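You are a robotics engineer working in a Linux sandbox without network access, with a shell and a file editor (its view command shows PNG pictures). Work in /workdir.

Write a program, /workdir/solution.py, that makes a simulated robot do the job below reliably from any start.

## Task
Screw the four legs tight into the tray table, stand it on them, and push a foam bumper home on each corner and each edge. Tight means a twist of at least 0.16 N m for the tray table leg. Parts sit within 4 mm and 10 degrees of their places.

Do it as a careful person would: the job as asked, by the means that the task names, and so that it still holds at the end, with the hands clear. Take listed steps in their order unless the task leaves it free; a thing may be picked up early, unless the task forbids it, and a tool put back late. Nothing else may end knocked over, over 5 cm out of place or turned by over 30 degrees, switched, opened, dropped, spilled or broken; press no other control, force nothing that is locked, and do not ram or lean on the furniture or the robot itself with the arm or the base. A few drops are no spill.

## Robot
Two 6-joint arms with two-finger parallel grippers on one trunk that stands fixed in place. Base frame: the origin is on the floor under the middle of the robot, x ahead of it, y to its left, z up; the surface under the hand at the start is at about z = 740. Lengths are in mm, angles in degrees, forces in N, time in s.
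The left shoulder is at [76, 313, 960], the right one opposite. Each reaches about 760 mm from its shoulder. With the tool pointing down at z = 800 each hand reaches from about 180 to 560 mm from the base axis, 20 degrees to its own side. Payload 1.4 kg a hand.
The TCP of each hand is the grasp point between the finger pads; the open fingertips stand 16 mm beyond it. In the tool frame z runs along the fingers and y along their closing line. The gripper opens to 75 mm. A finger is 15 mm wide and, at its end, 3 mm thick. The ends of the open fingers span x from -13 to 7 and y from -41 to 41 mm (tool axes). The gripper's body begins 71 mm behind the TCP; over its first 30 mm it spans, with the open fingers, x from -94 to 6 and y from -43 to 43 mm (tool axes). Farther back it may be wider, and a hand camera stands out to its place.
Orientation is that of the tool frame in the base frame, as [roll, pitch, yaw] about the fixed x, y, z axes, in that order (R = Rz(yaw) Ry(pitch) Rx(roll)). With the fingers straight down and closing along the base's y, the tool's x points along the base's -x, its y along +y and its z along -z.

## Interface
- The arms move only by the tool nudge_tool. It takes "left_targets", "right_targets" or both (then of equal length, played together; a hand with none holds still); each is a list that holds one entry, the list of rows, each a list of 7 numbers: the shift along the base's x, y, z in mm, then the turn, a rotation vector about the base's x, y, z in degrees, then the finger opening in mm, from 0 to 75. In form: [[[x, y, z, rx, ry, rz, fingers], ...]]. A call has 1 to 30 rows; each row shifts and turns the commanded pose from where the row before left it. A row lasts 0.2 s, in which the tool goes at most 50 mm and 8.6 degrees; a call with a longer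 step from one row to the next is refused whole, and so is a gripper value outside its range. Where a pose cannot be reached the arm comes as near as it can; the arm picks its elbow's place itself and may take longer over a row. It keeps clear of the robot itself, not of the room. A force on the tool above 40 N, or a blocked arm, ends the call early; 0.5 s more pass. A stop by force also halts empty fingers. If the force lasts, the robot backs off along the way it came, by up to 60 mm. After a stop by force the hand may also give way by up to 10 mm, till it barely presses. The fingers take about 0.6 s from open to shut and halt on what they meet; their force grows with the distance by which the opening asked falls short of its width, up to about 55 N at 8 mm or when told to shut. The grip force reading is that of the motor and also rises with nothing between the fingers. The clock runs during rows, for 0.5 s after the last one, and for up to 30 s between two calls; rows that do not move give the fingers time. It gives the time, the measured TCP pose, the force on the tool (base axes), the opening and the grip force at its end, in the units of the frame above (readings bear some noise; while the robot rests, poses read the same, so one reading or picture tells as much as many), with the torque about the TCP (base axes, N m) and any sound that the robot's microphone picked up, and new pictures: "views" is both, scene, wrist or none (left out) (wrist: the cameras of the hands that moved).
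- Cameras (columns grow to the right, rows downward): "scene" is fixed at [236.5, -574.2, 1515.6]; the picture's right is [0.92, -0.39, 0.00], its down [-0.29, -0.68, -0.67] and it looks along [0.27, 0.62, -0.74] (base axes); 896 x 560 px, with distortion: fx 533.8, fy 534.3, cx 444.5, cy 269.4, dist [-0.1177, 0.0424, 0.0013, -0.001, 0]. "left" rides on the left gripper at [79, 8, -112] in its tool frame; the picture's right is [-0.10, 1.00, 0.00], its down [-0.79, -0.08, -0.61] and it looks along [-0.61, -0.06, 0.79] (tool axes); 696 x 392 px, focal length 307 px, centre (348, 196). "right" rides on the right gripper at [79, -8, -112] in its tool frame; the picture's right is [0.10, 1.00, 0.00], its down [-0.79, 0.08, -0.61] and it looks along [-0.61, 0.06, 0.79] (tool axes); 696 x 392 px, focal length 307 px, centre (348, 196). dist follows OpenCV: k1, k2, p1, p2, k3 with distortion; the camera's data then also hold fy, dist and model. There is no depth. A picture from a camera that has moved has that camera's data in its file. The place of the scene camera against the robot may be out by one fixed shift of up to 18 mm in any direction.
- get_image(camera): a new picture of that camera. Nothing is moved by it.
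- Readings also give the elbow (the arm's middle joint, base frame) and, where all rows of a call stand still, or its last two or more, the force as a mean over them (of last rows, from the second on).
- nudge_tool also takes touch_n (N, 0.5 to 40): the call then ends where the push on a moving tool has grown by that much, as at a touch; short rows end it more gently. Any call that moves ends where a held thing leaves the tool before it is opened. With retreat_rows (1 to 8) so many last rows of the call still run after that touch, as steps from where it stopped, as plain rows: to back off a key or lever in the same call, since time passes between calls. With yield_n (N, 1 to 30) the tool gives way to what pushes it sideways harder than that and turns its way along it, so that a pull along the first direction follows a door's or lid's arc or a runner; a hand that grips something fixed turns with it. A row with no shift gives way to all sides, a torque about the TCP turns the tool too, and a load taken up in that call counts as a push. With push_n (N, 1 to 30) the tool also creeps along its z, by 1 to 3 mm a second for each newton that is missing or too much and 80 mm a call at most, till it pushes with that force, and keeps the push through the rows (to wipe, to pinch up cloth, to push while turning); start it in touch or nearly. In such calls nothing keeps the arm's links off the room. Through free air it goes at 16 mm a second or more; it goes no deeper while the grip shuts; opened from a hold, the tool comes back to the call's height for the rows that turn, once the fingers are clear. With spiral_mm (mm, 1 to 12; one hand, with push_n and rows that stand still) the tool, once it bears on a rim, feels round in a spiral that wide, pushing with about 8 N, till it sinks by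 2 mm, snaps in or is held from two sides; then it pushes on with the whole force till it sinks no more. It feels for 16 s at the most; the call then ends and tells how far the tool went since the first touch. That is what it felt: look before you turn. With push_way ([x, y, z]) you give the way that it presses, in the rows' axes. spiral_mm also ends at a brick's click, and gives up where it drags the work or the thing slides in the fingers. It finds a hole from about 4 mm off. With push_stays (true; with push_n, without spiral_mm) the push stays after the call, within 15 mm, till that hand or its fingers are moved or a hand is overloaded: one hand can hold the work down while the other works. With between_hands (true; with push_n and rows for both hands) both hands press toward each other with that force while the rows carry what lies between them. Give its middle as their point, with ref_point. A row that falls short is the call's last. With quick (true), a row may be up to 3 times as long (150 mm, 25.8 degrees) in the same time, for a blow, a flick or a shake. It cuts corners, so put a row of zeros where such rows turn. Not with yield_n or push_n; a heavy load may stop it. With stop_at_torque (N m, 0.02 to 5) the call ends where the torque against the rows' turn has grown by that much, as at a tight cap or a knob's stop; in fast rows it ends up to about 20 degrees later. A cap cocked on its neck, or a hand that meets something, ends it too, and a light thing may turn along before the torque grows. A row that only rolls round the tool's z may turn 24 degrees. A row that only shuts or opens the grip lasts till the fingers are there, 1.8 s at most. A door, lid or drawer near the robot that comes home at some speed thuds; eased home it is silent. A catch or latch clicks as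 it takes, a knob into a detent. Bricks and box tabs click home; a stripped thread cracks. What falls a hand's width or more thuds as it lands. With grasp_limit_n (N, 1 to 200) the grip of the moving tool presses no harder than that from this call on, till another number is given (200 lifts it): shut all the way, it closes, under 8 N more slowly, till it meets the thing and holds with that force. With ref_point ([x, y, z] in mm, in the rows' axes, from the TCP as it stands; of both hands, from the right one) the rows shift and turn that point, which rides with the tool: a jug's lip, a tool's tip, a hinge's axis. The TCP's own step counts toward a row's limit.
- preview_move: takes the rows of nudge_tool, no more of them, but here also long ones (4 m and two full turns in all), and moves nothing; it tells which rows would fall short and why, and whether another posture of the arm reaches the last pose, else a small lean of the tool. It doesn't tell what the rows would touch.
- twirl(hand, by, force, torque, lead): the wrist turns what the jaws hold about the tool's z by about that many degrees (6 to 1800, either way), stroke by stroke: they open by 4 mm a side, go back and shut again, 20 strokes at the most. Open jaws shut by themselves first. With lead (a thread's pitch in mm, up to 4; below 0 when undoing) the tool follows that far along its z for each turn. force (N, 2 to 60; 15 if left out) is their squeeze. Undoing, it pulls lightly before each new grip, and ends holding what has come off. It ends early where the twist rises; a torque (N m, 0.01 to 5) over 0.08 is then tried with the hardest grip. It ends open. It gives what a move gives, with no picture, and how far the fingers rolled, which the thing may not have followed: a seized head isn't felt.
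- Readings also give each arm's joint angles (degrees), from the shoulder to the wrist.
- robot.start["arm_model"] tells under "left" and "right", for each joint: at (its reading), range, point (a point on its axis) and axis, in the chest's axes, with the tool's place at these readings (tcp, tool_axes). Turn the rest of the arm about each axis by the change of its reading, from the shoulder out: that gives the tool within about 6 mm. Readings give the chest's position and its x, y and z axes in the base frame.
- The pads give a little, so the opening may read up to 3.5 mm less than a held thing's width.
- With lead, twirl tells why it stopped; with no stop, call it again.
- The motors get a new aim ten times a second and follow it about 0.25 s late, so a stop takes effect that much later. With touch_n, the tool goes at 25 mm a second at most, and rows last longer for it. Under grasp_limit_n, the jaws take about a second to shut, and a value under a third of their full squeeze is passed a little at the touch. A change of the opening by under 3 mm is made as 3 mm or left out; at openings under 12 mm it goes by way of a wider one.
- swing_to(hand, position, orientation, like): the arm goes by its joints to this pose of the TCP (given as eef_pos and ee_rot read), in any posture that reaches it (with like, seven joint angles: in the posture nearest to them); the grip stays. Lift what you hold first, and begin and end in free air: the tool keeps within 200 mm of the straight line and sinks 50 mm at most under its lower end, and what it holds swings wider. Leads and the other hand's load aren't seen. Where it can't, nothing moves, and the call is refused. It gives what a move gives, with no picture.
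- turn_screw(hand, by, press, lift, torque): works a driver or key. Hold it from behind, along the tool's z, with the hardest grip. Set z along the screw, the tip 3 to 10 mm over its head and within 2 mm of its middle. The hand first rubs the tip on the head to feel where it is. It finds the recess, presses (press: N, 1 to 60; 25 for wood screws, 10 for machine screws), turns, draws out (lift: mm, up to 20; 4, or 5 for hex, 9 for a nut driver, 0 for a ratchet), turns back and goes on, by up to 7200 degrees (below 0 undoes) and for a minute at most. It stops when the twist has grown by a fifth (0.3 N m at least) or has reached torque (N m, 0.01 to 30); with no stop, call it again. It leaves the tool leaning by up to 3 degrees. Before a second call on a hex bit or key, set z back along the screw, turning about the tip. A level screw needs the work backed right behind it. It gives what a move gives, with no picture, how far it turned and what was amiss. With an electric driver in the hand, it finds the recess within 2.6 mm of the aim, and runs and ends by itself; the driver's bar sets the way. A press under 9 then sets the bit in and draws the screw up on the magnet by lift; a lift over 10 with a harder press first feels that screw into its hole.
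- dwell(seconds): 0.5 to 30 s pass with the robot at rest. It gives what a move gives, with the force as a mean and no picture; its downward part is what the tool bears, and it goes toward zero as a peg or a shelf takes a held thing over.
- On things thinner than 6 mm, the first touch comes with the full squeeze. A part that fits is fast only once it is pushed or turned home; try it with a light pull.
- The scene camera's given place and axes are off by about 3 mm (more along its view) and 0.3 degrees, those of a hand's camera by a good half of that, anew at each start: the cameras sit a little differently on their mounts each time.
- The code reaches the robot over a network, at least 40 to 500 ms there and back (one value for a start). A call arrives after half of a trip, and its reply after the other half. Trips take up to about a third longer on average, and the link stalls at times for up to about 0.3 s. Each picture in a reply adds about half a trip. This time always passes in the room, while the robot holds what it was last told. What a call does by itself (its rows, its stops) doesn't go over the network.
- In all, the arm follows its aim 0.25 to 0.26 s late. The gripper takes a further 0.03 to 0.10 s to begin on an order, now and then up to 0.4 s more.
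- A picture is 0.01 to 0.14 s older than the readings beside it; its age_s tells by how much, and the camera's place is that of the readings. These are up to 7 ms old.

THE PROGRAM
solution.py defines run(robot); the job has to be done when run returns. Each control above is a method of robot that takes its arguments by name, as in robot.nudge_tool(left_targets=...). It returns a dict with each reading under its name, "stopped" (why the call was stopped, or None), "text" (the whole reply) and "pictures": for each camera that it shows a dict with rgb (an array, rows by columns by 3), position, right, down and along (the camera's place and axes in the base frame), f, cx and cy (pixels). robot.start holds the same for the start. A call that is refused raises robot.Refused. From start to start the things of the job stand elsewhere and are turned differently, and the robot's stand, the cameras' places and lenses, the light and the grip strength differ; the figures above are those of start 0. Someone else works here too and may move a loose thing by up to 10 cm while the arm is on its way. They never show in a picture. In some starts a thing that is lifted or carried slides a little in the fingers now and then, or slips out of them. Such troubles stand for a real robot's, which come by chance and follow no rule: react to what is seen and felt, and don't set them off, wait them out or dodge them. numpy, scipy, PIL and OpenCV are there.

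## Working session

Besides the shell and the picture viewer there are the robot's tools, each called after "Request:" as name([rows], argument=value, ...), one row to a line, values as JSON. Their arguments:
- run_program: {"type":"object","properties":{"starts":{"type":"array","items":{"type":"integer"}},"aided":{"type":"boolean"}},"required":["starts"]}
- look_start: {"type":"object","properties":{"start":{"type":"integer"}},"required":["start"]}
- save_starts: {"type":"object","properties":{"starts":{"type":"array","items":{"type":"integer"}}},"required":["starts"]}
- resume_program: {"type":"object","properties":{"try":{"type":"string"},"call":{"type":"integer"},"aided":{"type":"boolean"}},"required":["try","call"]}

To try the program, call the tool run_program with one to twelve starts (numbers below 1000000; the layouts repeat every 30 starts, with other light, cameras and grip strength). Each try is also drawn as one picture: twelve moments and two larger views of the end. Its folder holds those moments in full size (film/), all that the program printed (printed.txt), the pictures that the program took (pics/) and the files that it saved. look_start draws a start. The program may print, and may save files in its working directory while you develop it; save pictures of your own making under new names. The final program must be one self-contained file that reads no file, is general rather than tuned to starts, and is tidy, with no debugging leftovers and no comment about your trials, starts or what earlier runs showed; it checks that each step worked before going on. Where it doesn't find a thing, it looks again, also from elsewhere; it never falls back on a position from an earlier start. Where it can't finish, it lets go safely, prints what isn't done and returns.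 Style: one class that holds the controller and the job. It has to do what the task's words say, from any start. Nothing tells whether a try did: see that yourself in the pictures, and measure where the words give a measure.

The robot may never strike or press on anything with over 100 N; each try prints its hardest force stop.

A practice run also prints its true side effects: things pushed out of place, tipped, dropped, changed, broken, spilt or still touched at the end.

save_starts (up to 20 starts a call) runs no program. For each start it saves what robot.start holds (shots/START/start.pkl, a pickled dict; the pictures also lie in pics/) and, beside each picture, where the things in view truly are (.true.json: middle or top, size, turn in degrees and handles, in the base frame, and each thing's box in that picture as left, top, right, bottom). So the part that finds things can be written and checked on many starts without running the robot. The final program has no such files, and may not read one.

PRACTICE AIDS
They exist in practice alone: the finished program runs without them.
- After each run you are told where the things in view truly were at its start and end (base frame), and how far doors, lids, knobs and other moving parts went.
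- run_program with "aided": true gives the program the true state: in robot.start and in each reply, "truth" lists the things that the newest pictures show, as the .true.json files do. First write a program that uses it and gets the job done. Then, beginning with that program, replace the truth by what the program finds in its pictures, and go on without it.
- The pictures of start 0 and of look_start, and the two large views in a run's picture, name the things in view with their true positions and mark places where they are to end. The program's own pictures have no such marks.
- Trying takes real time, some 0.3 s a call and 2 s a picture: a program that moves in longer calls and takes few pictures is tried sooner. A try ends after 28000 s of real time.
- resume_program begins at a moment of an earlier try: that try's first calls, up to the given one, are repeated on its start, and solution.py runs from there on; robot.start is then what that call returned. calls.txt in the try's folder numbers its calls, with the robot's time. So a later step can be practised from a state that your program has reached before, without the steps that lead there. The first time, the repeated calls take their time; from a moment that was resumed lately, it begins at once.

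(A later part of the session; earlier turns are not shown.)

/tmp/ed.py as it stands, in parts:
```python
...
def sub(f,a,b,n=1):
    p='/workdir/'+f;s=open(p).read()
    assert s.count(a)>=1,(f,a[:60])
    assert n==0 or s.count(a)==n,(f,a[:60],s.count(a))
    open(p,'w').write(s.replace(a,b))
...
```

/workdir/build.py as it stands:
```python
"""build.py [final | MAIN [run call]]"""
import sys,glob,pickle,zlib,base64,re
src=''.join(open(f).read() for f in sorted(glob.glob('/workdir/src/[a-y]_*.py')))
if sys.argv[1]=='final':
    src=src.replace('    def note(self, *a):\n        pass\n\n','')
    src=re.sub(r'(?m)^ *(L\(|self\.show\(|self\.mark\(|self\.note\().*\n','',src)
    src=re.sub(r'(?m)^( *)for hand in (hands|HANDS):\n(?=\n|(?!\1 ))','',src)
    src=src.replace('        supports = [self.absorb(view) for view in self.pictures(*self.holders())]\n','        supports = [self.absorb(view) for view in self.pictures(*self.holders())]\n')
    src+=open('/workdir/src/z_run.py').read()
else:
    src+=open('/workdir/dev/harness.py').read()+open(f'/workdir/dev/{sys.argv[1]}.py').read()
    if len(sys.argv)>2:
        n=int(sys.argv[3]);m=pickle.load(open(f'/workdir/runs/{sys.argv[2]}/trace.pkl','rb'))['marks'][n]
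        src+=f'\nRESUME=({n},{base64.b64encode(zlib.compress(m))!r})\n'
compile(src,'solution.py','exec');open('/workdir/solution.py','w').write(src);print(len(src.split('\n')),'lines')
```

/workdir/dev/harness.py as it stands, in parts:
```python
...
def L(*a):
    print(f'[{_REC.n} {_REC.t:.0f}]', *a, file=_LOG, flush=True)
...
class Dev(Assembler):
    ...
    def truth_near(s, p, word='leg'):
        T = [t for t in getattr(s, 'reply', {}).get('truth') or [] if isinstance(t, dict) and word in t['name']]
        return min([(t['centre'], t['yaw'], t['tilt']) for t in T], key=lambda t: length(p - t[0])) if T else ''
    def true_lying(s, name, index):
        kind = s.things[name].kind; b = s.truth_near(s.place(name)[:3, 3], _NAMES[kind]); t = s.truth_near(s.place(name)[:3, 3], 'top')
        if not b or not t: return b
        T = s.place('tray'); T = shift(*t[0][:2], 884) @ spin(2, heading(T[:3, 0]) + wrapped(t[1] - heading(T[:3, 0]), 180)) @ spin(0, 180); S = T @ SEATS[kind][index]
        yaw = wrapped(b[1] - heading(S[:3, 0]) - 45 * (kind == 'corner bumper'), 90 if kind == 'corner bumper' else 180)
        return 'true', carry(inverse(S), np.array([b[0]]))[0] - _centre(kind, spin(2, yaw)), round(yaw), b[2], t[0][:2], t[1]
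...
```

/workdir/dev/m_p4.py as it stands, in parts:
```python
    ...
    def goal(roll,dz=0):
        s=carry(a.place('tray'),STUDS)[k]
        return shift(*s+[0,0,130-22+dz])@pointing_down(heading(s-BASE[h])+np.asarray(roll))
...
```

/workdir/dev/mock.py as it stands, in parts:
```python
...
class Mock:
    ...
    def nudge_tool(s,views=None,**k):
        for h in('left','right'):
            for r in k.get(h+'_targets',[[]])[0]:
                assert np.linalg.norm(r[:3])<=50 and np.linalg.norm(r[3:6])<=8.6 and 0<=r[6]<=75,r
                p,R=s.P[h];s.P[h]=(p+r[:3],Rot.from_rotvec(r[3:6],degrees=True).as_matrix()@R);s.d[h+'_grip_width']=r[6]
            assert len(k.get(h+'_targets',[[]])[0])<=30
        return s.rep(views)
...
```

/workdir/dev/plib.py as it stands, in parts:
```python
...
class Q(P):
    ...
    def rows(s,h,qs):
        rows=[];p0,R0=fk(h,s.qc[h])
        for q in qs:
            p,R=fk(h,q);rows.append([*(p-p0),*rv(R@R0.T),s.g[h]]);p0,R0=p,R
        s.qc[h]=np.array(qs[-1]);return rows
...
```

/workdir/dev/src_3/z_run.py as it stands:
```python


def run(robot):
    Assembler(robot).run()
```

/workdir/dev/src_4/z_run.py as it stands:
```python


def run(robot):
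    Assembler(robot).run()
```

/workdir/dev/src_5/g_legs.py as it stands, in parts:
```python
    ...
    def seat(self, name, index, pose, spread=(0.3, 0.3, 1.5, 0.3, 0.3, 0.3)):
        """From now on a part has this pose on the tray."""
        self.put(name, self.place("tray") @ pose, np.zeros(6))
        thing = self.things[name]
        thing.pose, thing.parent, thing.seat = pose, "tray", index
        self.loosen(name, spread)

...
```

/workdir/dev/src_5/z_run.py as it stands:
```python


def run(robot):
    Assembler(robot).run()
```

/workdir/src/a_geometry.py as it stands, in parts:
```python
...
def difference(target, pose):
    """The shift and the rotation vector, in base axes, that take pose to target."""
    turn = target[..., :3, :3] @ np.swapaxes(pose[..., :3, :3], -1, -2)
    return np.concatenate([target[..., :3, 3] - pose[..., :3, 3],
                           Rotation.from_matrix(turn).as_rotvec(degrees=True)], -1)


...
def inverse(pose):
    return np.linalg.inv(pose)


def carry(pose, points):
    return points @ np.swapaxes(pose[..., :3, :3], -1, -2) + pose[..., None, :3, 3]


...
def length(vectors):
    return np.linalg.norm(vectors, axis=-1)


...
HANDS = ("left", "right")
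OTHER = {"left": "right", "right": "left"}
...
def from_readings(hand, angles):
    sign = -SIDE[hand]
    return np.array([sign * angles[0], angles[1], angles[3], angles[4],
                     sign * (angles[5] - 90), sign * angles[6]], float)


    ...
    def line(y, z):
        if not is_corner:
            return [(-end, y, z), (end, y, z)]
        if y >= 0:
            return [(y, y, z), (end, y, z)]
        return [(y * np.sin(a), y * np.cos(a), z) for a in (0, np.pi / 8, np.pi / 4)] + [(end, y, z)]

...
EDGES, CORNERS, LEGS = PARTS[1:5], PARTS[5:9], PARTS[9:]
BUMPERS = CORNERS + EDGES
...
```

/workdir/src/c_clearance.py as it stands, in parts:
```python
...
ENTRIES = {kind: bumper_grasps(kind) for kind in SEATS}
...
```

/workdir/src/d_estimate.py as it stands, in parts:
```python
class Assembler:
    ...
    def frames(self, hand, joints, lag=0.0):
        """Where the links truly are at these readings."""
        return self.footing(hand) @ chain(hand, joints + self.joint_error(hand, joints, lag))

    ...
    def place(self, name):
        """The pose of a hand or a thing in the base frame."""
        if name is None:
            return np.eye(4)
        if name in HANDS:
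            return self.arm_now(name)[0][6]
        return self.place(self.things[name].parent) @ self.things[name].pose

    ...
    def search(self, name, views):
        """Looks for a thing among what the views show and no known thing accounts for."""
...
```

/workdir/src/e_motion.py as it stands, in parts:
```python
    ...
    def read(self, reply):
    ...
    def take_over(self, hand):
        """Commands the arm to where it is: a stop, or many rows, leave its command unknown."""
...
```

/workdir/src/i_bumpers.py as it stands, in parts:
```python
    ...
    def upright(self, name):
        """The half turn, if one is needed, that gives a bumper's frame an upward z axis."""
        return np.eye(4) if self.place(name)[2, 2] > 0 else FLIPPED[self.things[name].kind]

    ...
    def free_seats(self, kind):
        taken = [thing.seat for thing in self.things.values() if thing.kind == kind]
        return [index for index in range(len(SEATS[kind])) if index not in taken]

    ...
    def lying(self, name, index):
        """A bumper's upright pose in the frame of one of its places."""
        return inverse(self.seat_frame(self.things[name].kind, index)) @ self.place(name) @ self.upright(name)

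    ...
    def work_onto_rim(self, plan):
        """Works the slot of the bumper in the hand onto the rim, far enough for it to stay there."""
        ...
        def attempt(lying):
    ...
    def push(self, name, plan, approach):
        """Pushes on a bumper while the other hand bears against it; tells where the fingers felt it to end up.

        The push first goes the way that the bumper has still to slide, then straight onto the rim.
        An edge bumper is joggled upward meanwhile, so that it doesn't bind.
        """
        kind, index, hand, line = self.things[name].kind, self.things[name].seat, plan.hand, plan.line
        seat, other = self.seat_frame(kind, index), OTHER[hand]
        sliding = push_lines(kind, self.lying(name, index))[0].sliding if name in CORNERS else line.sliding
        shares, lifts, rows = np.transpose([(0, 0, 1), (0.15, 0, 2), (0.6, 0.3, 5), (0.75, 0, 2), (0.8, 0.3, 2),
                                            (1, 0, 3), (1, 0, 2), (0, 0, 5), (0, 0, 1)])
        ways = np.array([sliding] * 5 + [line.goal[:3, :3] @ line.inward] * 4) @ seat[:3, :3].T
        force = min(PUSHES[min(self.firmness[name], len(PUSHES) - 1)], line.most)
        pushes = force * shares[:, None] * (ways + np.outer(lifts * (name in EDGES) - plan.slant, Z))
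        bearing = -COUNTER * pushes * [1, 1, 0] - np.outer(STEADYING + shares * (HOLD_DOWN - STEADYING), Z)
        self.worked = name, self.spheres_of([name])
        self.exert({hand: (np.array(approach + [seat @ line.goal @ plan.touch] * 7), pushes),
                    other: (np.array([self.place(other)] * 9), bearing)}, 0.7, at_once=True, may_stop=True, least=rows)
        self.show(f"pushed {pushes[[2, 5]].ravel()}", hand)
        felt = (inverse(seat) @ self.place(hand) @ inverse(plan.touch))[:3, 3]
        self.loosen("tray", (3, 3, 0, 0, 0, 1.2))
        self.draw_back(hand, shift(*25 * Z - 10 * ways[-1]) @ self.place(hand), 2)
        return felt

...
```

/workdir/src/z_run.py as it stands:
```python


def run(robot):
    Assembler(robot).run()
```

```bash
cd /workdir; exec 2>&1; grep -vE "look (left|right)|cand" runs/059_start4/log.txt | cut -c1-260
```

```text
[501 1474]   grip left 0 -> 29.1 39.6
[502 1475]    off [ -0.7 -35.6   6.9 -11.1   0.2  -0.1] ('true', array([  0.3, -36.2,   5. ]), 0, 77, [349.0, 139.0], -87.0) 29.1
[502 1475] MARK entry
[504 1487] entered left p [211.4 180.2 891.1] q [-35.5 -24.  143.   43.5  13.9  40.1] lag [-0.2  0.6 -2.3 -8.6  5.3 -0.6] F [-5.5, 9.6, 3.4] [-0.06, -0.16, -0.19] w 29.3
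[505 1488]    off [  0.2 -18.4   1.2   1.4  -0.1   8.8] ('true', array([  1.8, -19.2,   0. ]), 9, 90, [350.0, 139.0], -87.0) 29.3
[505 1488]    miss [-2.6  0.6  2. ]
[507 1492] MARK push_home long bumper 1
[507 1492]   pushing long bumper 1 1 left 1.7 at [ 28.5 -22.7  -5.6] [ 0.   0.6 -0.8] slant 0.0 q [-67. -10. 139.  36. -35. -64.] hold [304.  42. 905.]
[509 1498]    rim [(1, 1812), (0, 1743), (1, 1777)] [  6.7 -23.    0.2   0.5  -0.4  10. ] ('true', array([  1.8, -20.2,   0. ]), 10, 91, [350.0, 139.0], -87.0)
[510 1502]   settle left 0.46 calls 0
[511 1509] pushed [ 9.9 -4.3  3.2 18.   0.9 -0.1] left p [244.7  86.2 905.4] q [-66.8 -11.4 138.1  30.5 -41.7 -63.9] lag [-0.4  2.1  2.   5.7  7.6  0.1] F [0.5, -0.3, 12.0] [0.05, -0.12, 0.02] w 0.0
[513 1512]    rim [(0, 756), (0, 756), (1, 1638), (0, 1539), (0, 1562)] [ -1.9 -15.9   0.2   0.7   0.2  -4.7] ('true', array([ -0.8, -13.1,   0. ]), -5, 92, [349.0, 139.0], -87.0)
[513 1512] MARK push_home long bumper 1
[513 1512]   pushing long bumper 1 1 left 0.6 at [121.6  -4.   -6.2] [-0.1  0.1 -1. ] slant 0.0 q [-67.  30.  91.  63. -10.  23.] hold [354.  26. 903.]
[519 1532]    rim [(1, 991), (0, 836), (1, 994)] [ -2.2 -13.7   1.9   2.   -1.4  -4.8] ('true', array([ -0.8, -13.1,   0. ]), -5, 92, [349.0, 139.0], -87.0)
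[520 1536]   settle left 0.42 calls 0
[521 1542] pushed [0.2 5.4 1.6 0.3 9.  0. ] left p [211.9  13.3 879.1] q [-71.   27.   95.5  61.2 -10.9  22.5] lag [-0.   1.1 -0.8 -0.5  0.8  0.6] F [-0.7, 1.6, 0.1] [0.01, 0.01, 0.02] w 0.0
[523 1545]    rim [(1, 782), (0, 638), (0, 682)] [ -2.1 -11.2   0.2   0.9  -1.   -4.3] ('true', array([ -1.7, -12.1,   0. ]), -4, 92, [350.0, 139.0], -87.0)
[523 1545] MARK push_home long bumper 1
[523 1545]   pushing long bumper 1 1 left 1.5 at [  0.  -22.7  -5.6] [ 0.   0.6 -0.8] slant 0.0 q [-64. -18. 145.  36. -34. -60.] hold [340.  81. 903.]
[526 1554] FAILED push_home the left arm has no free way
[526 1554] MISHAP the left arm has no free way ['push_home', 'hold_table', 'travel', 'park', 'way_out']
[526 1554] MARK push_home long bumper 1
[526 1554]   pushing long bumper 1 1 left 1.5 at [  0.  -22.7  -5.6] [ 0.   0.6 -0.8] slant 0.0 q [-64. -18. 145.  36. -34. -60.] hold [364.  78. 903.]
[527 1559] FAILED push_home the left arm has no free way
[527 1559] MISHAP the left arm has no free way ['push_home', 'hold_table', 'travel', 'park', 'way_out']
[527 1559] MARK push_home long bumper 1
[527 1559]   pushing long bumper 1 1 left 1.5 at [  0.  -22.7  -5.6] [ 0.   0.6 -0.8] slant 0.0 q [-64. -18. 145.  36. -34. -60.] hold [355.  96. 903.]
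[533 1581]    rim [(1, 2059), (1, 2020), (1, 2085)] [  4.2 -15.7   0.4   0.7   0.2  -4. ] ('true', array([ -1.7, -11.1,   0. ]), -4, 92, [349.0, 139.0], -87.0)
[534 1584]   settle left 0.42 calls 0
[535 1591] SOUND heard: snap
[535 1591] pushed [ 9.4  5.3  3.2 18.   0.8 -0.1] left p [209.5 134.4 881.5] q [-64.4 -18.5 144.9  36.8 -33.9 -60.3] lag [ 0.2  0.1  0.7 -0.8  0.7 -0.2] F [-0.5, -0.9, 0.4] [0.06, 0.0, -0.02] w 0.0
[538 1596] MARK end
```

```bash
cd /workdir; exec 2>&1; cat > dev/ride.py <<'EOF'
"""ride.py RUN..: per push: planned touch, force, height error of the finger at the end"""
import sys,re,numpy as np
f=lambda s:np.array([float(x) for x in re.findall(r'-?\d+\.?\d*',s)])
for r in sys.argv[1:]:
    pl=None;snap=''
    for l in open(f'/workdir/runs/{r}/log.txt'):
        m=re.search(r'\[(\d+) .*pushing (\w+) bumper \d (\d) (left|right) \S+ at \[(.*?)\] \[(.*?)\] slant (\S+) q \[(.*?)\]',l)
        if m: pl=m;snap=''
        if 'heard: snap' in l: snap='!'
        m=re.search(r'pushed \[(.*?)\] \w+ p \[(.*?)\] q \[(.*?)\] lag \[(.*?)\] F \[(.*?)\]',l)
        if m and pl:
            dz=f(m[2])[2]-884-f(pl[5])[2]
            if pl[2]!='corner' or abs(dz)>5: print(r[4:],pl[1],pl[2],pl[3],pl[4][0],'at',f(pl[5]).round(),f(pl[6]),'sl',pl[7],'q',f(pl[8])[3:],'F',round(np.linalg.norm(f(m[1])[3:5])),'dz',round(dz),'RODE'*int(dz>9),snap)
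EOF
python3 dev/ride.py 056_start{0,1,3,4,10,12,13,22} 059_start4 | sed 's/  */ /g; s/\. / /g; s/\.\]/]/g' | grep -v " short.* dz -\?[0-4] " 
```

```text
start0 442 corner 2 r at [-6 -6 6] [ 0 -0.2 -1 ] sl 0.0 q [61 5 65] F 18 dz 10 RODE !
start0 494 corner 1 r at [-10 -10 7] [ 0.2 0.2 -1 ] sl 0.02 q [40 1 -1] F 18 dz 7 !
start0 521 long 1 r at [-38 -28 -6] [ 0.4 -0.3 -0.8] sl 0.19 q [38 -9 28] F 18 dz 3 
start0 532 long 1 l at [ 0 -22 -6] [-0.3 -0.1 -1 ] sl 0.0 q [ 55 11 -23] F 23 dz 3 !
start0 581 long 0 l at [ 38 -24 -0] [ 0 0.4 -0.9] sl 0.0 q [ 44 -24 97] F 23 dz 27 RODE 
start0 588 long 0 l at [-124 -4 -0] [ 0.2 -0.4 -0.9] sl 0.0 q [ 65 16 -68] F 15 dz 1 
start0 599 long 0 l at [ 38 -20 -6] [ 0 0.3 -1 ] sl 0.0 q [ 45 -16 100] F 23 dz -1 !
start0 650 short 0 r at [-21 -23 -6] [ 0 0.6 -0.8] sl 0.0 q [ 38 -35 -69] F 18 dz 38 RODE 
start1 540 long 1 r at [-38 -28 -6] [ 0.4 -0.3 -0.8] sl 0.19 q [ 36 -14 25] F 18 dz -3 
start1 547 long 1 r at [ 0 -28 -6] [ 0.4 -0.3 -0.8] sl 0.19 q [ 37 -12 29] F 23 dz -4 !
start1 732 short 1 l at [ 10 -20 -6] [ 0 0.3 -1 ] sl 0.0 q [ 51 12 -91] F 18 dz 7 
start3 318 corner 2 r at [-6 -6 6] [-0.1 -0.1 -1 ] sl 0.0 q [66 6 46] F 18 dz 8 !
start3 379 corner 1 r at [-12 -12 6] [ 0.4 0.6 -0.7] sl 0.0 q [ 45 -42 -59] F 18 dz 13 RODE !
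start3 408 long 1 r at [-38 -22 -6] [ 0.4 -0.1 -0.9] sl 0.0 q [ 57 -21 12] F 18 dz 0 
start3 415 long 1 r at [ 0 -24 -5] [ 0.1 -0.3 -1 ] sl 0.05 q [56 -1 20] F 23 dz -1 !
start3 473 long 0 l at [-38 -23 -6] [ 0.3 0.6 -0.8] sl 0.0 q [ 15 -26 -59] F 23 dz 2 
start3 498 long 0 r at [126 -4 -5] [-0.5 0 -0.9] sl 0.0 q [ 45 -28 -70] F 15 dz 5 
start3 506 long 0 r at [ 35 -23 -6] [ 0 0.6 -0.8] sl 0.0 q [35 33 57] F 23 dz 55 RODE !
start3 541 short 0 r at [71 -4 -6] [-0 0 -1] sl 0.0 q [64 0 8] F 12 dz 5 
start3 597 short 1 l at [75 -4 -6] [-0.6 0.1 -0.8] sl 0.0 q [ 11 -15 -32] F 12 dz 26 RODE 
start4 362 corner 1 l at [-6 -6 6] [-0.1 -0.1 -1 ] sl 0.0 q [ 61 -6 -41] F 18 dz -5 !
start4 428 corner 0 r at [-6 -6 6] [ 0 -0.2 -1 ] sl 0.0 q [64 4 71] F 18 dz 7 !
start4 471 corner 3 r at [-10 -10 6] [ 0.5 0.5 -0.7] sl 0.0 q [2 8 8] F 18 dz 26 RODE 
start4 515 long 1 l at [ 38 -23 -6] [ 0.1 0.6 -0.8] sl 0.0 q [ 27 -31 -58] F 18 dz 27 RODE 
start10 413 corner 1 r at [-10 -10 6] [ 0.5 0.5 -0.7] sl 0.0 q [ 2 10 14] F 18 dz 25 RODE 
start10 420 corner 1 r at [-10 -10 6] [ 0.5 0.5 -0.7] sl 0.0 q [ 1 10 14] F 23 dz -6 !
start10 447 long 0 l at [ 38 -23 -6] [ 0 0.6 -0.8] sl 0.0 q [ 35 -33 -63] F 18 dz 27 RODE 
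start10 454 long 0 l at [-126 -4 -0] [ 0.4 -0.3 -0.9] sl 0.0 q [ 68 17 -73] F 12 dz 5 
start10 465 long 0 l at [ 38 -23 -6] [ 0 0.6 -0.8] sl 0.0 q [ 35 -33 -63] F 18 dz 27 RODE 
start10 474 long 0 r at [125 -4 -6] [-0.6 0.1 -0.8] sl 0.0 q [ 7 -12 -22] F 12 dz 22 RODE 
start10 485 long 0 l at [ 0 -23 -6] [ 0 0.6 -0.8] sl 0.0 q [ 33 -32 -57] F 18 dz 0 
start10 495 long 0 l at [ 0 -23 -6] [ 0 0.6 -0.8] sl 0.0 q [ 33 -31 -56] F 18 dz 1 !
start10 534 long 1 l at [ 38 -24 -5] [-0.1 -0.3 -1 ] sl 0.05 q [ 52 4 -17] F 18 dz -2 !
start10 559 short 0 r at [ 10 -23 -6] [ 0 0.6 -0.8] sl 0.0 q [ 31 -31 -52] F 18 dz -11 
start12 535 corner 1 r at [-10 -10 6] [ 0.5 0.5 -0.7] sl 0.0 q [3 4 4] F 18 dz 25 RODE 
start12 583 long 0 l at [ 38 -23 -6] [ 0 0.6 -0.8] sl 0.0 q [ 31 -37 -67] F 18 dz -1 
start12 597 long 0 l at [-129 -4 -5] [ 0.4 -0 -0.9] sl 0.0 q [47 20 74] F 12 dz -1 
start12 700 long 0 l at [ 38 -23 -6] [ 0 0.6 -0.8] sl 0.0 q [ 30 -37 -66] F 18 dz -2 !
start12 748 short 0 r at [-75 -4 -6] [ 0.6 0 -0.8] sl 0.0 q [24 29 44] F 12 dz 26 RODE 
start12 775 short 0 r at [-21 -23 -6] [ 0 0.6 -0.8] sl 0.0 q [ 36 -34 -62] F 18 dz -8 !
start13 495 long 1 r at [-38 -22 -6] [ 0.4 -0.1 -0.9] sl 0.0 q [ 48 -20 23] F 18 dz -2 !
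start13 552 long 0 l at [ 38 -23 -6] [ 0.1 0.6 -0.8] sl 0.0 q [ 29 -30 -66] F 18 dz 28 RODE 
start13 560 long 0 l at [-125 -4 -6] [ 0.6 -0.1 -0.8] sl 0.0 q [35 38 58] F 12 dz 0 
start13 570 long 0 l at [ 38 -23 -6] [ 0.1 0.6 -0.8] sl 0.0 q [ 31 -31 -68] F 18 dz 27 RODE 
start13 579 long 0 r at [125 -4 -6] [-0.6 0 -0.8] sl 0.0 q [ 34 -35 -61] F 12 dz -1 
start13 590 long 0 r at [ 19 -23 -6] [-0.1 0.6 -0.8] sl 0.0 q [22 30 60] F 18 dz 27 RODE 
start13 599 long 0 r at [126 -4 -5] [-0.5 0 -0.9] sl 0.0 q [ 36 -27 -57] F 12 dz 0 
start13 605 long 0 r at [ 16 -23 -6] [-0.1 0.6 -0.8] sl 0.0 q [22 30 60] F 18 dz 28 RODE 
start13 612 long 0 r at [126 -4 -5] [-0.5 0 -0.9] sl 0.0 q [ 36 -27 -57] F 12 dz -2 
start13 618 long 0 r at [ 12 -23 -6] [-0.3 0.6 -0.8] sl 0.0 q [12 25 55] F 18 dz 28 RODE 
start13 628 long 0 r at [125 -4 -6] [-0.6 -0.1 -0.8] sl 0.0 q [ 42 -38 -69] F 12 dz -2 
start13 638 long 0 r at [-38 -23 -6] [-0.4 0.5 -0.8] sl 0.0 q [ 9 18 36] F 18 dz 28 RODE 
start13 647 long 0 l at [-125 -4 -6] [ 0.6 0.1 -0.8] sl 0.0 q [15 21 34] F 12 dz 28 RODE 
start13 661 long 0 l at [ 0 -23 -6] [ 0 0.6 -0.8] sl 0.0 q [ 42 -34 -75] F 18 dz -3 
start22 440 long 0 l at [-38 -28 -5] [-0.3 -0.4 -0.9] sl 0.19 q [ 30 2 -32] F 18 dz -2 
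start22 447 long 0 l at [126 -4 -5] [-0.5 0 -0.9] sl 0.0 q [46 30 75] F 12 dz 1 
start22 458 long 0 l at [ 21 -25 -5] [-0.3 -0.2 -0.9] sl 0.05 q [ 37 9 -26] F 18 dz -1 !
start22 522 long 1 r at [ 38 -23 -6] [ 0 0.6 -0.8] sl 0.0 q [36 36 70] F 18 dz -2 
start22 530 long 1 l at [-126 -4 -5] [ 0.5 -0.1 -0.9] sl 0.0 q [37 28 72] F 12 dz 1 
start22 539 long 1 l at [ -2 -20 -6] [ 0.1 0.3 -1 ] sl 0.0 q [ 32 -13 100] F 18 dz 1 !
start4 507 long 1 l at [ 28 -23 -6] [ 0 0.6 -0.8] sl 0.0 q [ 36 -35 -64] F 18 dz 27 RODE 
start4 513 long 1 l at [122 -4 -6] [-0.1 0.1 -1 ] sl 0.0 q [ 63 -10 23] F 9 dz 1 
start4 527 long 1 l at [ 0 -23 -6] [ 0 0.6 -0.8] sl 0.0 q [ 36 -34 -60] F 18 dz 3 !
```

```bash
cd /workdir; exec 2>&1; cat > dev/m_exp2.py <<'EOF'
def main(a):
    hand=[h for h in HANDS if a.arms[h].held in BUMPERS][0]; name=a.arms[hand].held; kind=a.things[name].kind
    index=min(a.free_seats(kind),key=lambda i:length(a.lying(name,i)[:3,3])); upright=a.upright(name); E=ENTRIES[kind]
    i=np.argmin(length(difference(upright@E.grasp,inverse(a.things[name].pose))))
    entry=SimpleNamespace(**{k:v[i] for k,v in vars(E).items()})
    a.work_onto_rim(SimpleNamespace(name=name,index=index,hand=hand,entry=entry))
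    send=a.send
    def slow(rows,**o):
        n=len(next(iter(rows.values())))
        if len(rows)<2 or n<18: return send(rows,**o)
        for k in range(0,n,2):
            t={h+'_targets':[r[k:k+2].tolist()] for h,r in rows.items()}
            a.reply=a.robot.nudge_tool(**t,views='wrist'); a.read(a.reply)
            d=a.reply; h=[h for h in HANDS if not a.arms[h].held][0]
            q=from_readings(h,d[h+'_joint angles']); P=a.frames(h,q)[6]
            L('STEP',k,'tip',carry(P,np.array([[2,0,16.]]))[0],P[:3,2].round(2)*100,'q',q,'F',d[h+'_ft_force'],'Fo',d[OTHER[h]+'_ft_force'],a.true_lying(name,index),a.truth_near(a.place('tray')[:3,3],'top'))
            if d['stopped']:
                for h in HANDS: a.take_over(h)
                return d['stopped']
    a.send=slow
    a.attempt(a.next_step)
EOF
python3 build.py m_exp2 056_start4 499
```

```text
3001 lines
```

Request:
resume_program(try="056_start4", call=499, aided=true)

```text
start 4: the program crashed; ended at 1492 s after 8 calls; force stops 0; side effects: tray top is still touched; picture: runs/060_start4/film.png
truly, at the start (base frame, mm): tray table top middle [410.0, 110.0, 760.0], turned -90.0 degrees; tray table leg middle [416.0, 525.0, 761.0], turned 175.0 degrees; tray table leg middle [572.0, 203.0, 761.0], turned -144.0 degrees; tray table leg middle [583.0, 89.0, 761.0], turned -133.0 degrees; tray table leg middle [513.0, 523.0, 761.0], turned 102.0 degrees; corner bumper middle [371.0, 344.0, 762.0], turned 45.0 degrees; corner bumper middle [371.0, 444.0, 762.0], turned 45.0 degrees; corner bumper middle [281.0, 344.0, 762.0], turned 45.0 degrees; corner bumper middle [281.0, 444.0, 762.0], turned 45.0 degrees; long edge bumper middle [410.0, -111.0, 762.0], turned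 0.0 degrees; short edge bumper middle [330.0, -236.0, 762.0], turned 0.0 degrees; long edge bumper middle [410.0, -173.0, 762.0], turned 0.0 degrees; short edge bumper middle [490.0, -236.0, 762.0], turned 0.0 degrees; work board middle [410.0, 110.0, 743.0], turned -90.0 degrees
truly, at the end (base frame, mm): tray table top middle [349.0, 139.0, 876.0], turned -87.0 degrees; tray table leg middle [410.0, 260.0, 811.0], turned 20.0 degrees; tray table leg middle [423.0, 26.0, 811.0], turned 14.0 degrees; tray table leg middle [276.0, 252.0, 811.0], turned 81.0 degrees; tray table leg middle [289.0, 19.0, 811.0], turned 115.0 degrees; corner bumper middle [459.0, -6.0, 884.0], turned 48.0 degrees; corner bumper middle [442.0, 296.0, 884.0], turned 138.0 degrees; corner bumper middle [257.0, -17.0, 884.0], turned -42.0 degrees; corner bumper middle [240.0, 285.0, 884.0], turned -132.0 degrees; long edge bumper middle [218.0, 131.0, 883.0], turned -76.0 degrees; short edge bumper middle [331.0, -235.0, 762.0], turned 0.0 degrees; short edge bumper middle [491.0, -235.0, 762.0], turned 0.0 degrees; work board middle [411.0, 110.0, 743.0], turned -90.0 degrees
~~~~^^
  File "solution.py", line 2777, in next_step
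    return self.next_bumper_step()
           ~~~~~~~~~~~~~~~~~~~~~^^
  File "solution.py", line 2734, in next_bumper_step
    return self.push_home(name)
           ~~~~~~~~~~~~~~^^^^^^
  File "solution.py", line 2946, in method
    s.mark(name + ' ' + ' '.join(str(x) for x in a if isinstance(x, (str, int)))); t = _time.process_time()
    ~~~~~~^^^^^^^^^^^^^^^^^^^^^^^^^^^^^^^^^^^^^^^^^^^^^^^^^^^^^^^^^^^^^^^^^^^^^^^
  File "solution.py", line 2940, in mark
    L('MARK', tag); s.marks[_REC.n] = _pickle.dumps(_state(s))
                                      ~~~~~~~~~~~~~^^^^^^^^^^^
AttributeError: Can't get local object 'main.<locals>.slow'

Traceback (most recent call last):
  File "solution.py", line 2966, in run
    a.mark('end')
    ~~~~~~^^^^^^^
  File "solution.py", line 2940, in mark
    L('MARK', tag); s.marks[_REC.n] = _pickle.dumps(_state(s))
                                      ~~~~~~~~~~~~~^^^^^^^^^^^
AttributeError: Can't get local object 'main.<locals>.slow'
```

```bash
cd /workdir; exec 2>&1; grep -vE "look (left|right)|cand" runs/060_start4/log.txt | sed 's/  */ /g; s/array//' | cut -c1-290 | tail -22; ls runs/060_start4/pics | tail -30 | tr '\n' ' '
```

```text
 ~~~~~~~~~~~~~~~^^^^^^^^
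 File "solution.py", line 2819, in attempt
 action()
 ~~~~~~^^
 File "solution.py", line 2934, in logged
 try: action()
 ~~~~~~^^
 File "solution.py", line 2777, in next_step
 return self.next_bumper_step()
 ~~~~~~~~~~~~~~~~~~~~~^^
 File "solution.py", line 2734, in next_bumper_step
 return self.push_home(name)
 ~~~~~~~~~~~~~~^^^^^^
 File "solution.py", line 2946, in method
 s.mark(name + ' ' + ' '.join(str(x) for x in a if isinstance(x, (str, int)))); t = _time.process_time()
 ~~~~~~^^^^^^^^^^^^^^^^^^^^^^^^^^^^^^^^^^^^^^^^^^^^^^^^^^^^^^^^^^^^^^^^^^^^^^^
 File "solution.py", line 2940, in mark
 L('MARK', tag); s.marks[_REC.n] = _pickle.dumps(_state(s))
 ~~~~~~~~~~~~~^^^^^^^^^^^
AttributeError: Can't get local object 'main.<locals>.slow'

[507 1492] MARK end
558_left.json 558_left.png 558_right.json 558_right.png 561_left.json 561_left.png 561_right.json 561_right.png 564_left.json 564_left.png 564_right.json 564_right.png 
```

```bash
cd /workdir; exec 2>&1; sed -i 's/    a.send=slow/    Dev.send=lambda s,rows,**o: slow(rows,**o)/; s/    send=a.send/    send=lambda rows,**o: Assembler.send(a,rows,**o)/' dev/m_exp2.py; python3 build.py m_exp2 056_start4 499
```

```text
3001 lines
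```

Request:
resume_program(try="056_start4", call=499, aided=true)

```text
start 4: the program ran to its end; ended at 1527 s after 28 calls; force stops 0; side effects: tray top is still touched; picture: runs/061_start4/film.png
truly, at the start (base frame, mm): tray table top middle [410.0, 110.0, 760.0], turned -90.0 degrees; tray table leg middle [416.0, 525.0, 761.0], turned 175.0 degrees; tray table leg middle [572.0, 203.0, 761.0], turned -144.0 degrees; tray table leg middle [583.0, 89.0, 761.0], turned -133.0 degrees; tray table leg middle [513.0, 523.0, 761.0], turned 102.0 degrees; corner bumper middle [371.0, 344.0, 762.0], turned 45.0 degrees; corner bumper middle [371.0, 444.0, 762.0], turned 45.0 degrees; corner bumper middle [281.0, 344.0, 762.0], turned 45.0 degrees; corner bumper middle [281.0, 444.0, 762.0], turned 45.0 degrees; long edge bumper middle [410.0, -111.0, 762.0], turned 0.0 degrees; short edge bumper middle [330.0, -236.0, 762.0], turned 0.0 degrees; long edge bumper middle [410.0, -173.0, 762.0], turned 0.0 degrees; short edge bumper middle [490.0, -236.0, 762.0], turned 0.0 degrees; work board middle [410.0, 110.0, 743.0], turned -90.0 degrees
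truly, at the end (base frame, mm): tray table top middle [349.0, 139.0, 876.0], turned -87.0 degrees; tray table leg middle [410.0, 259.0, 811.0], turned 20.0 degrees; tray table leg middle [422.0, 26.0, 811.0], turned 14.0 degrees; tray table leg middle [276.0, 253.0, 811.0], turned 81.0 degrees; tray table leg middle [288.0, 19.0, 811.0], turned 115.0 degrees; corner bumper middle [458.0, -7.0, 884.0], turned 48.0 degrees; corner bumper middle [442.0, 295.0, 884.0], turned 138.0 degrees; corner bumper middle [256.0, -17.0, 884.0], turned -42.0 degrees; corner bumper middle [240.0, 285.0, 884.0], turned -132.0 degrees; long edge bumper middle [225.0, 133.0, 884.0], turned -92.0 degrees; short edge bumper middle [330.0, -235.0, 762.0], turned 0.0 degrees; long edge bumper middle [410.0, -172.0, 762.0], turned 0.0 degrees; short edge bumper middle [490.0, -235.0, 762.0], turned 0.0 degrees; work board middle [410.0, 110.0, 743.0], turned -90.0 degrees
calls 527 time 1526.4 cpu 9 wall 113
```

```bash
cd /workdir; exec 2>&1; grep -vE "look (left|right)|cand" runs/061_start4/log.txt | sed 's/  */ /g; s/array//' | cut -c1-290 | tail -20; ls runs/061_start4/pics | grep png| tail -30 | tr '\n' ' '
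```

```text
[509 1499] rim [(1, 1839), (0, 1826), (0, 1793)] [ 6.1 -22.7 0.2 0.6 -0.4 10.5] ('true', ([ 1.9, -20.2, 0. ]), 11, 91, [350.0, 139.0], -87.0)
[510 1503] settle left 0.89 calls 0
[511 1504] STEP 0 tip [202.3 104.7 866.8] [ 60. 13. -79.] q [-72.7 -6.8 135.5 46.9 -37.5 -83.2] F [-0.4, -0.9, 1.4] Fo [3.3, 1.1, 9.5] ('true', ([ 1.9, -19.2, 0. ]), 11, 91, [349.0, 139.0], -87.0) ([349.0, 139.0, 876.0], -87.0, 180)
[512 1506] STEP 2 tip [208.8 94.7 868.3] [ 61. 10. -79.] q [-72. -6.9 135.5 43.8 -37.6 -82.1] F [-1.1, -1.4, 0.1] Fo [2.9, -0.8, 15.8] ('true', ([ 1.9, -19.2, 0. ]), 11, 91, [349.0, 139.0], -87.0) ([349.0, 139.0, 876.0], -87.0, 180)
[513 1507] STEP 4 tip [222.9 82.2 876.8] [ 64. 1. -77.] q [-70. -9.6 136.9 36.7 -37.5 -74. ] F [-3.7, -1.9, 1.5] Fo [3.9, -1.9, 18.3] ('true', ([ 0.2, -0.2, 0. ]), 0, 90, [349.0, 139.0], -87.0) ([349.0, 139.0, 876.0], -87.0, 180)
[514 1508] STEP 6 tip [225.9 71.6 882.3] [ 63. -8. -77.] q [-68.4 -12.1 138.2 31.5 -34.3 -66.9] F [-9.3, -2.8, -0.1] Fo [5.0, -1.3, 18.7] ('true', ([-0.7, 0.9, 0. ]), 1, 90, [349.0, 139.0], -87.0) ([349.0, 139.0, 876.0], -87.0, 180)
[515 1510] STEP 8 tip [227.3 68.4 883.8] [ 63. -13. -77.] q [-67. -14.2 140. 28. -31.8 -63.2] F [-13.9, -2.9, 1.7] Fo [6.2, -2.7, 22.4] ('true', ([-0.7, -0.1, 0. ]), 1, 90, [350.0, 139.0], -87.0) ([350.0, 139.0, 876.0], -87.0, 180)
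[516 1511] STEP 10 tip [227.4 66.6 880.5] [ 62. -13. -77.] q [-66.9 -13.3 140. 27.4 -31.5 -63.8] F [-14.6, -1.6, 1.2] Fo [7.0, -0.7, 23.6] ('true', ([-0.7, -0.1, 0. ]), 1, 90, [350.0, 139.0], -87.0) ([350.0, 139.0, 876.0], -87.0, 180)
[517 1512] STEP 12 tip [249.8 52.1 907.3] [ 70. -17. -69.] q [-66.3 -14.9 138.5 23.7 -35.5 -64.2] F [-1.4, -0.1, -1.0] Fo [6.7, -1.9, 24.2] ('true', ([ 0.1, -1.2, 0. ]), 0, 90, [350.0, 139.0], -87.0) ([350.0, 139.0, 876.0], -87.0, 180)
[518 1514] STEP 14 tip [289. 69.1 923.3] [ 82. -5. -57.] q [-63.9 -13.8 138.3 20.2 -45.9 -64. ] F [-0.2, -0.4, 1.2] Fo [7.7, -0.9, 24.9] ('true', ([ 0.2, -0.2, 0. ]), 0, 90, [349.0, 139.0], -87.0) ([349.0, 139.0, 876.0], -87.0, 180)
[519 1515] STEP 16 tip [289.8 100.4 910.7] [ 81. 6. -58.] q [-62.9 -13.1 139.5 24.5 -49.3 -63. ] F [0.2, -0.7, 0.8] Fo [8.3, 0.5, 26.8] ('true', ([ 0.2, -0.2, 0. ]), 0, 90, [349.0, 139.0], -87.0) ([349.0, 139.0, 876.0], -87.0, 180)
[520 1516] STEP 18 tip [290.1 106.6 908.9] [ 82. 8. -57.] q [-62.7 -12.9 139.7 25.3 -50.1 -62.7] F [-0.4, 0.2, 0.4] Fo [8.9, 1.6, 27.8] ('true', ([ 0.2, -0.2, 0. ]), 0, 90, [349.0, 139.0], -87.0) ([349.0, 139.0, 876.0], -87.0, 180)
[521 1518] STEP 20 tip [277.1 109.2 897.3] [ 78. 7. -62.] q [-63.2 -12.9 140.3 27.5 -47. -62.4] F [-0.6, -0.4, 0.3] Fo [5.6, 1.7, 17.1] ('true', ([ 0.2, -0.2, 0. ]), 0, 90, [349.0, 139.0], -87.0) ([349.0, 139.0, 876.0], -87.0, 180)
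[522 1519] STEP 22 tip [266. 104.8 892.1] [ 75. 4. -66.] q [-64.3 -13.1 140.4 28.6 -44.5 -62.2] F [0.8, -0.5, 5.6] Fo [2.9, 0.8, 12.2] ('true', ([ 0.2, -0.2, 0. ]), 0, 90, [349.0, 139.0], -87.0) ([349.0, 139.0, 876.0], -87.0, 180)
[523 1521] STEP 24 tip [254.9 97.5 890.9] [ 73. -0. -69.] q [-65.3 -14.1 140.4 29.3 -41.5 -62.2] F [0.8, 1.8, 11.9] Fo [-0.3, 1.3, 6.8] ('true', ([-0.4, -8.1, 0. ]), -3, 92, [349.0, 139.0], -87.0) ([349.0, 139.0, 876.0], -87.0, 180)
[524 1522] STEP 26 tip [252.7 95.6 890.6] [ 72. -1. -69.] q [-65.6 -14.2 140.4 29.3 -41. -62.2] F [1.4, 1.0, 11.2] Fo [0.5, 0.6, 6.5] ('true', ([-0.5, -9.1, 0. ]), -3, 92, [349.0, 139.0], -87.0) ([349.0, 139.0, 876.0], -87.0, 180)
[525 1523] STEP 28 tip [252.7 95.6 890.6] [ 72. -1. -69.] q [-65.6 -14.2 140.4 29.3 -41. -62.2] F [0.9, 1.0, 11.7] Fo [-0.8, 0.8, 6.5] ('true', ([-0.5, -9.1, 0. ]), -3, 92, [349.0, 139.0], -87.0) ([349.0, 139.0, 876.0], -87.0, 180)
[525 1523] pushed [ 9.9 -4.3 3.2 18. 0.9 -0.1] left p [244.8 95.3 905.4] q [-65.6 -14.3 140.4 29.4 -40.9 -62.2] lag [-0.5 2.1 1.9 6.7 7.2 -0.1] F [0.9, 1.0, 11.7] [0.01, -0.13, 0.03] w 0.0
[527 1526] rim [(1, 1184), (1, 1184), (1, 1621), (0, 1522), (0, 1557)] [ -2.7 -15.5 0.2 0.7 0.2 -4.4] ('true', ([ -0.8, -13.1, 0. ]), -5, 92, [349.0, 139.0], -87.0)
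[527 1526] MARK end
570_right.png 571_left.png 571_right.png 572_left.png 572_right.png 573_left.png 573_right.png 574_left.png 574_right.png 575_left.png 575_right.png 576_left.png 576_right.png 577_left.png 577_right.png 578_left.png 578_right.png 579_left.png 579_right.png 580_left.png 580_right.png 581_left.png 581_right.png 582_left.png 582_right.png 583_left.png 583_right.png 584_left.png 584_right.png 586_left.png 
```

```bash
cd /workdir; exec 2>&1; python3 - <<'EOF'
exec(open('/workdir/dev/ed.py').read())
sub('src/i_bumpers.py','''        The push first goes the way that the bumper has still to slide, then straight onto the rim.
        An edge bumper is joggled upward meanwhile, so that it doesn't bind.
''','''        The bumper is first slid along lightly, since a force that meets nothing swings the fingers up.
        The force then grows, at first with a lift that frees an edge bumper if it binds.
''')
sub('src/i_bumpers.py','''        shares, lifts, rows = np.transpose([(0, 0, 1), (0.15, 0, 2), (0.6, 0.3, 5), (0.75, 0, 2), (0.8, 0.3, 2),
                                            (1, 0, 3), (1, 0, 2), (0, 0, 5), (0, 0, 1)])
        ways = np.array([sliding] * 5 + [line.goal[:3, :3] @ line.inward] * 4) @ seat[:3, :3].T
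''','''        shares, lifts, rows = np.transpose([(0, 0, 1), (0.05, 0, 1), (0.13, 0, 5), (0.18, 0, 1), (0.45, 0.2, 3),
                                            (1, -0.1, 4), (1, -0.1, 2), (0, 0, 5), (0, 0, 1)])
        first = 4 if name in EDGES else 5
        ways = np.array([sliding] * first + [line.goal[:3, :3] @ line.inward] * (9 - first)) @ seat[:3, :3].T
''')
sub('src/i_bumpers.py','''np.outer(lifts * (name in EDGES) - plan.slant, Z)''','''np.outer(np.minimum(lifts, name in EDGES) - plan.slant, Z)''')
EOF
python3 build.py m_exp2 056_start4 499
```

```text
3002 lines
```

Request:
resume_program(try="056_start4", call=499, aided=true)

```text
start 4: the program ran to its end; ended at 1529 s after 29 calls; force stops 0; side effects: none; picture: runs/062_start4/film.png
truly, at the start (base frame, mm): tray table top middle [410.0, 110.0, 760.0], turned -90.0 degrees; tray table leg middle [416.0, 525.0, 761.0], turned 175.0 degrees; tray table leg middle [572.0, 203.0, 761.0], turned -144.0 degrees; tray table leg middle [583.0, 89.0, 761.0], turned -133.0 degrees; tray table leg middle [513.0, 523.0, 761.0], turned 102.0 degrees; corner bumper middle [371.0, 344.0, 762.0], turned 45.0 degrees; corner bumper middle [371.0, 444.0, 762.0], turned 45.0 degrees; corner bumper middle [281.0, 344.0, 762.0], turned 45.0 degrees; corner bumper middle [281.0, 444.0, 762.0], turned 45.0 degrees; long edge bumper middle [410.0, -111.0, 762.0], turned 0.0 degrees; short edge bumper middle [330.0, -236.0, 762.0], turned 0.0 degrees; long edge bumper middle [410.0, -173.0, 762.0], turned 0.0 degrees; short edge bumper middle [490.0, -236.0, 762.0], turned 0.0 degrees; work board middle [410.0, 110.0, 743.0], turned -90.0 degrees
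truly, at the end (base frame, mm): tray table top middle [350.0, 139.0, 876.0], turned -87.0 degrees; tray table leg middle [411.0, 260.0, 811.0], turned 20.0 degrees; tray table leg middle [423.0, 26.0, 811.0], turned 14.0 degrees; tray table leg middle [277.0, 253.0, 811.0], turned 81.0 degrees; tray table leg middle [289.0, 19.0, 811.0], turned 115.0 degrees; corner bumper middle [459.0, -7.0, 884.0], turned 48.0 degrees; corner bumper middle [443.0, 296.0, 884.0], turned 138.0 degrees; corner bumper middle [257.0, -17.0, 884.0], turned -42.0 degrees; corner bumper middle [241.0, 285.0, 884.0], turned -132.0 degrees; long edge bumper middle [240.0, 134.0, 884.0], turned -87.0 degrees; short edge bumper middle [331.0, -235.0, 762.0], turned 0.0 degrees; long edge bumper middle [411.0, -172.0, 762.0], turned 0.0 degrees; short edge bumper middle [491.0, -235.0, 762.0], turned 0.0 degrees; work board middle [411.0, 110.0, 743.0], turned -90.0 degrees
calls 528 time 1528.5 cpu 4 wall 99
```

```bash
cd /workdir; exec 2>&1; grep -vE "look (left|right)|cand" runs/062_start4/log.txt | sed 's/  */ /g; s/array//; s/, \[3[45].*//' | cut -c1-290 | tail -21
```

```text
[507 1492] MARK push_home long bumper 1
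[507 1492] pushing long bumper 1 1 left 1.7 at [ 17.1 -22.7 -5.6] [ 0. 0.6 -0.8] slant 0.0 q [-66. -13. 142. 36. -35. -63.] hold [304. 42. 905.]
[509 1499] rim [(1, 1889), (0, 1837), (0, 1821)] [ 6.2 -22.8 0.2 0.6 -0.4 10.5] ('true', ([ 1.9, -19.2, 0. ]), 11, 91
[511 1504] settle left 0.22 calls 1
[512 1505] STEP 0 tip [203.3 105.5 865.8] [ 60. 14. -79.] q [-72.6 -6.4 135.5 46.8 -37.8 -83.2] F [-0.7, -2.2, 0.5] Fo [1.3, 1.9, 9.9] ('true', ([ 1.9, -19.2, 0. ]), 11, 91
[513 1506] STEP 2 tip [210.8 100.3 868.4] [ 61. 9. -79.] q [-71.2 -8.2 136.7 42.5 -37.6 -77.3] F [-0.6, -2.3, 1.3] Fo [1.3, -0.4, 13.1] ('true', ([ 1. , -15.2, 0. ]), 8, 91
[514 1508] STEP 4 tip [221.2 100.4 870.5] [ 62. 4. -78.] q [-68.4 -10.6 138.6 37.6 -36.5 -69.5] F [-0.8, -1.8, 0.8] Fo [0.7, 0.0, 14.9] ('true', ([ 0.2, -1.2, 0. ]), 1, 91
[515 1509] STEP 6 tip [221.9 100.1 869.9] [ 61. -2. -79.] q [-66.6 -13. 140.6 34. -33.6 -63. ] F [-3.8, -3.5, 2.2] Fo [1.9, 0.2, 15.5] ('true', ([ 0.2, -0.2, 0. ]), 0, 90
[516 1510] STEP 8 tip [222.1 100.4 869.9] [ 61. -2. -79.] q [-66.5 -13.5 141.1 33.4 -33.5 -62.5] F [-4.3, -1.8, 1.5] Fo [2.3, -0.3, 16.0] ('true', ([0.2, 0.8, 0. ]), 0, 90
[517 1512] STEP 10 tip [223.4 101. 870.5] [ 61. -2. -79.] q [-66.3 -13.6 141.1 33.4 -33.7 -62.6] F [-8.4, -3.5, 1.1] Fo [3.3, 0.5, 18.1] ('true', ([-0.8, -0.1, 0. ]), 0, 90
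[518 1513] STEP 12 tip [224.8 101.6 870.7] [ 61. -2. -79.] q [-66. -13.6 141.1 33.3 -33.8 -62.6] F [-12.1, -3.7, 0.9] Fo [5.8, 0.0, 21.3] ('true', ([-0.8, -0.1, 0. ]), 0, 90
[519 1514] SOUND heard: snap
[519 1514] STEP 14 tip [226. 101.5 870.8] [ 62. -2. -79.] q [-65.9 -13.5 141.1 33.1 -34. -62.7] F [-16.0, -3.8, 0.8] Fo [7.7, 1.2, 23.9] ('true', ([-0.8, 0.9, 0. ]), 0, 90
[520 1516] STEP 16 tip [226.2 101.6 870.9] [ 62. -2. -79.] q [-65.9 -13.6 141.2 33. -34.1 -62.8] F [-17.8, -3.7, 2.0] Fo [9.4, 1.3, 26.3] ('true', ([-0.8, 0.9, 0. ]), 0, 90
[521 1517] STEP 18 tip [225.9 101.7 870.4] [ 62. -2. -79.] q [-65.9 -13.6 141.3 32.9 -34. -62.7] F [-14.9, -3.2, 2.0] Fo [6.0, 1.8, 19.9] ('true', ([-0.8, 0.9, 0. ]), 0, 90
[522 1519] STEP 20 tip [224.8 100.9 870.4] [ 61. -2. -79.] q [-66. -13.7 141.3 32.9 -33.7 -62.6] F [-9.6, -3.1, 3.0] Fo [4.8, 1.7, 14.9] ('true', ([-0.8, 0.9, 0. ]), 0, 90
[523 1520] STEP 22 tip [223.7 100.7 869.7] [ 61. -3. -79.] q [-66.1 -13.7 141.4 32.9 -33.5 -62.7] F [-4.0, -2.3, 2.4] Fo [0.3, 1.3, 11.3] ('true', ([-0.8, 0.9, 0. ]), 0, 90
[524 1522] STEP 24 tip [218.7 108.5 867. ] [ 60. -0. -80.] q [-66.3 -13.8 141.6 34.9 -33.3 -62.7] F [0.8, -0.8, 0.5] Fo [0.1, 0.4, 8.3] ('true', ([-0.8, 0.9, 0. ]), 0, 90
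[525 1523] STEP 26 tip [218.4 109.3 866.8] [ 60. -0. -80.] q [-66.3 -13.8 141.6 35.1 -33.3 -62.7] F [0.4, -0.9, 0.3] Fo [0.5, 0.4, 6.9] ('true', ([-0.8, 0.9, 0. ]), 0, 90
[525 1523] pushed [ 2.1 -0.9 -0. 18. 0.9 -1.9] left p [210.5 109. 880.8] q [-66.3 -13.7 141.6 35.1 -33.4 -62.8] lag [ 0.1 -0.4 0.7 0.9 -0.4 -0.1] F [0.4, -0.9, 0.3] [-0.01, 0.05, -0.02] w 0.0
[528 1528] MARK end
```

```bash
cd /workdir; exec 2>&1; python3 build.py m_all; rm -rf dev/src_6; cp -r src dev/src_6; df -h . | tail -1
```

```text
2982 lines
/dev/vda        252G  6.7G   75G   9% /
```

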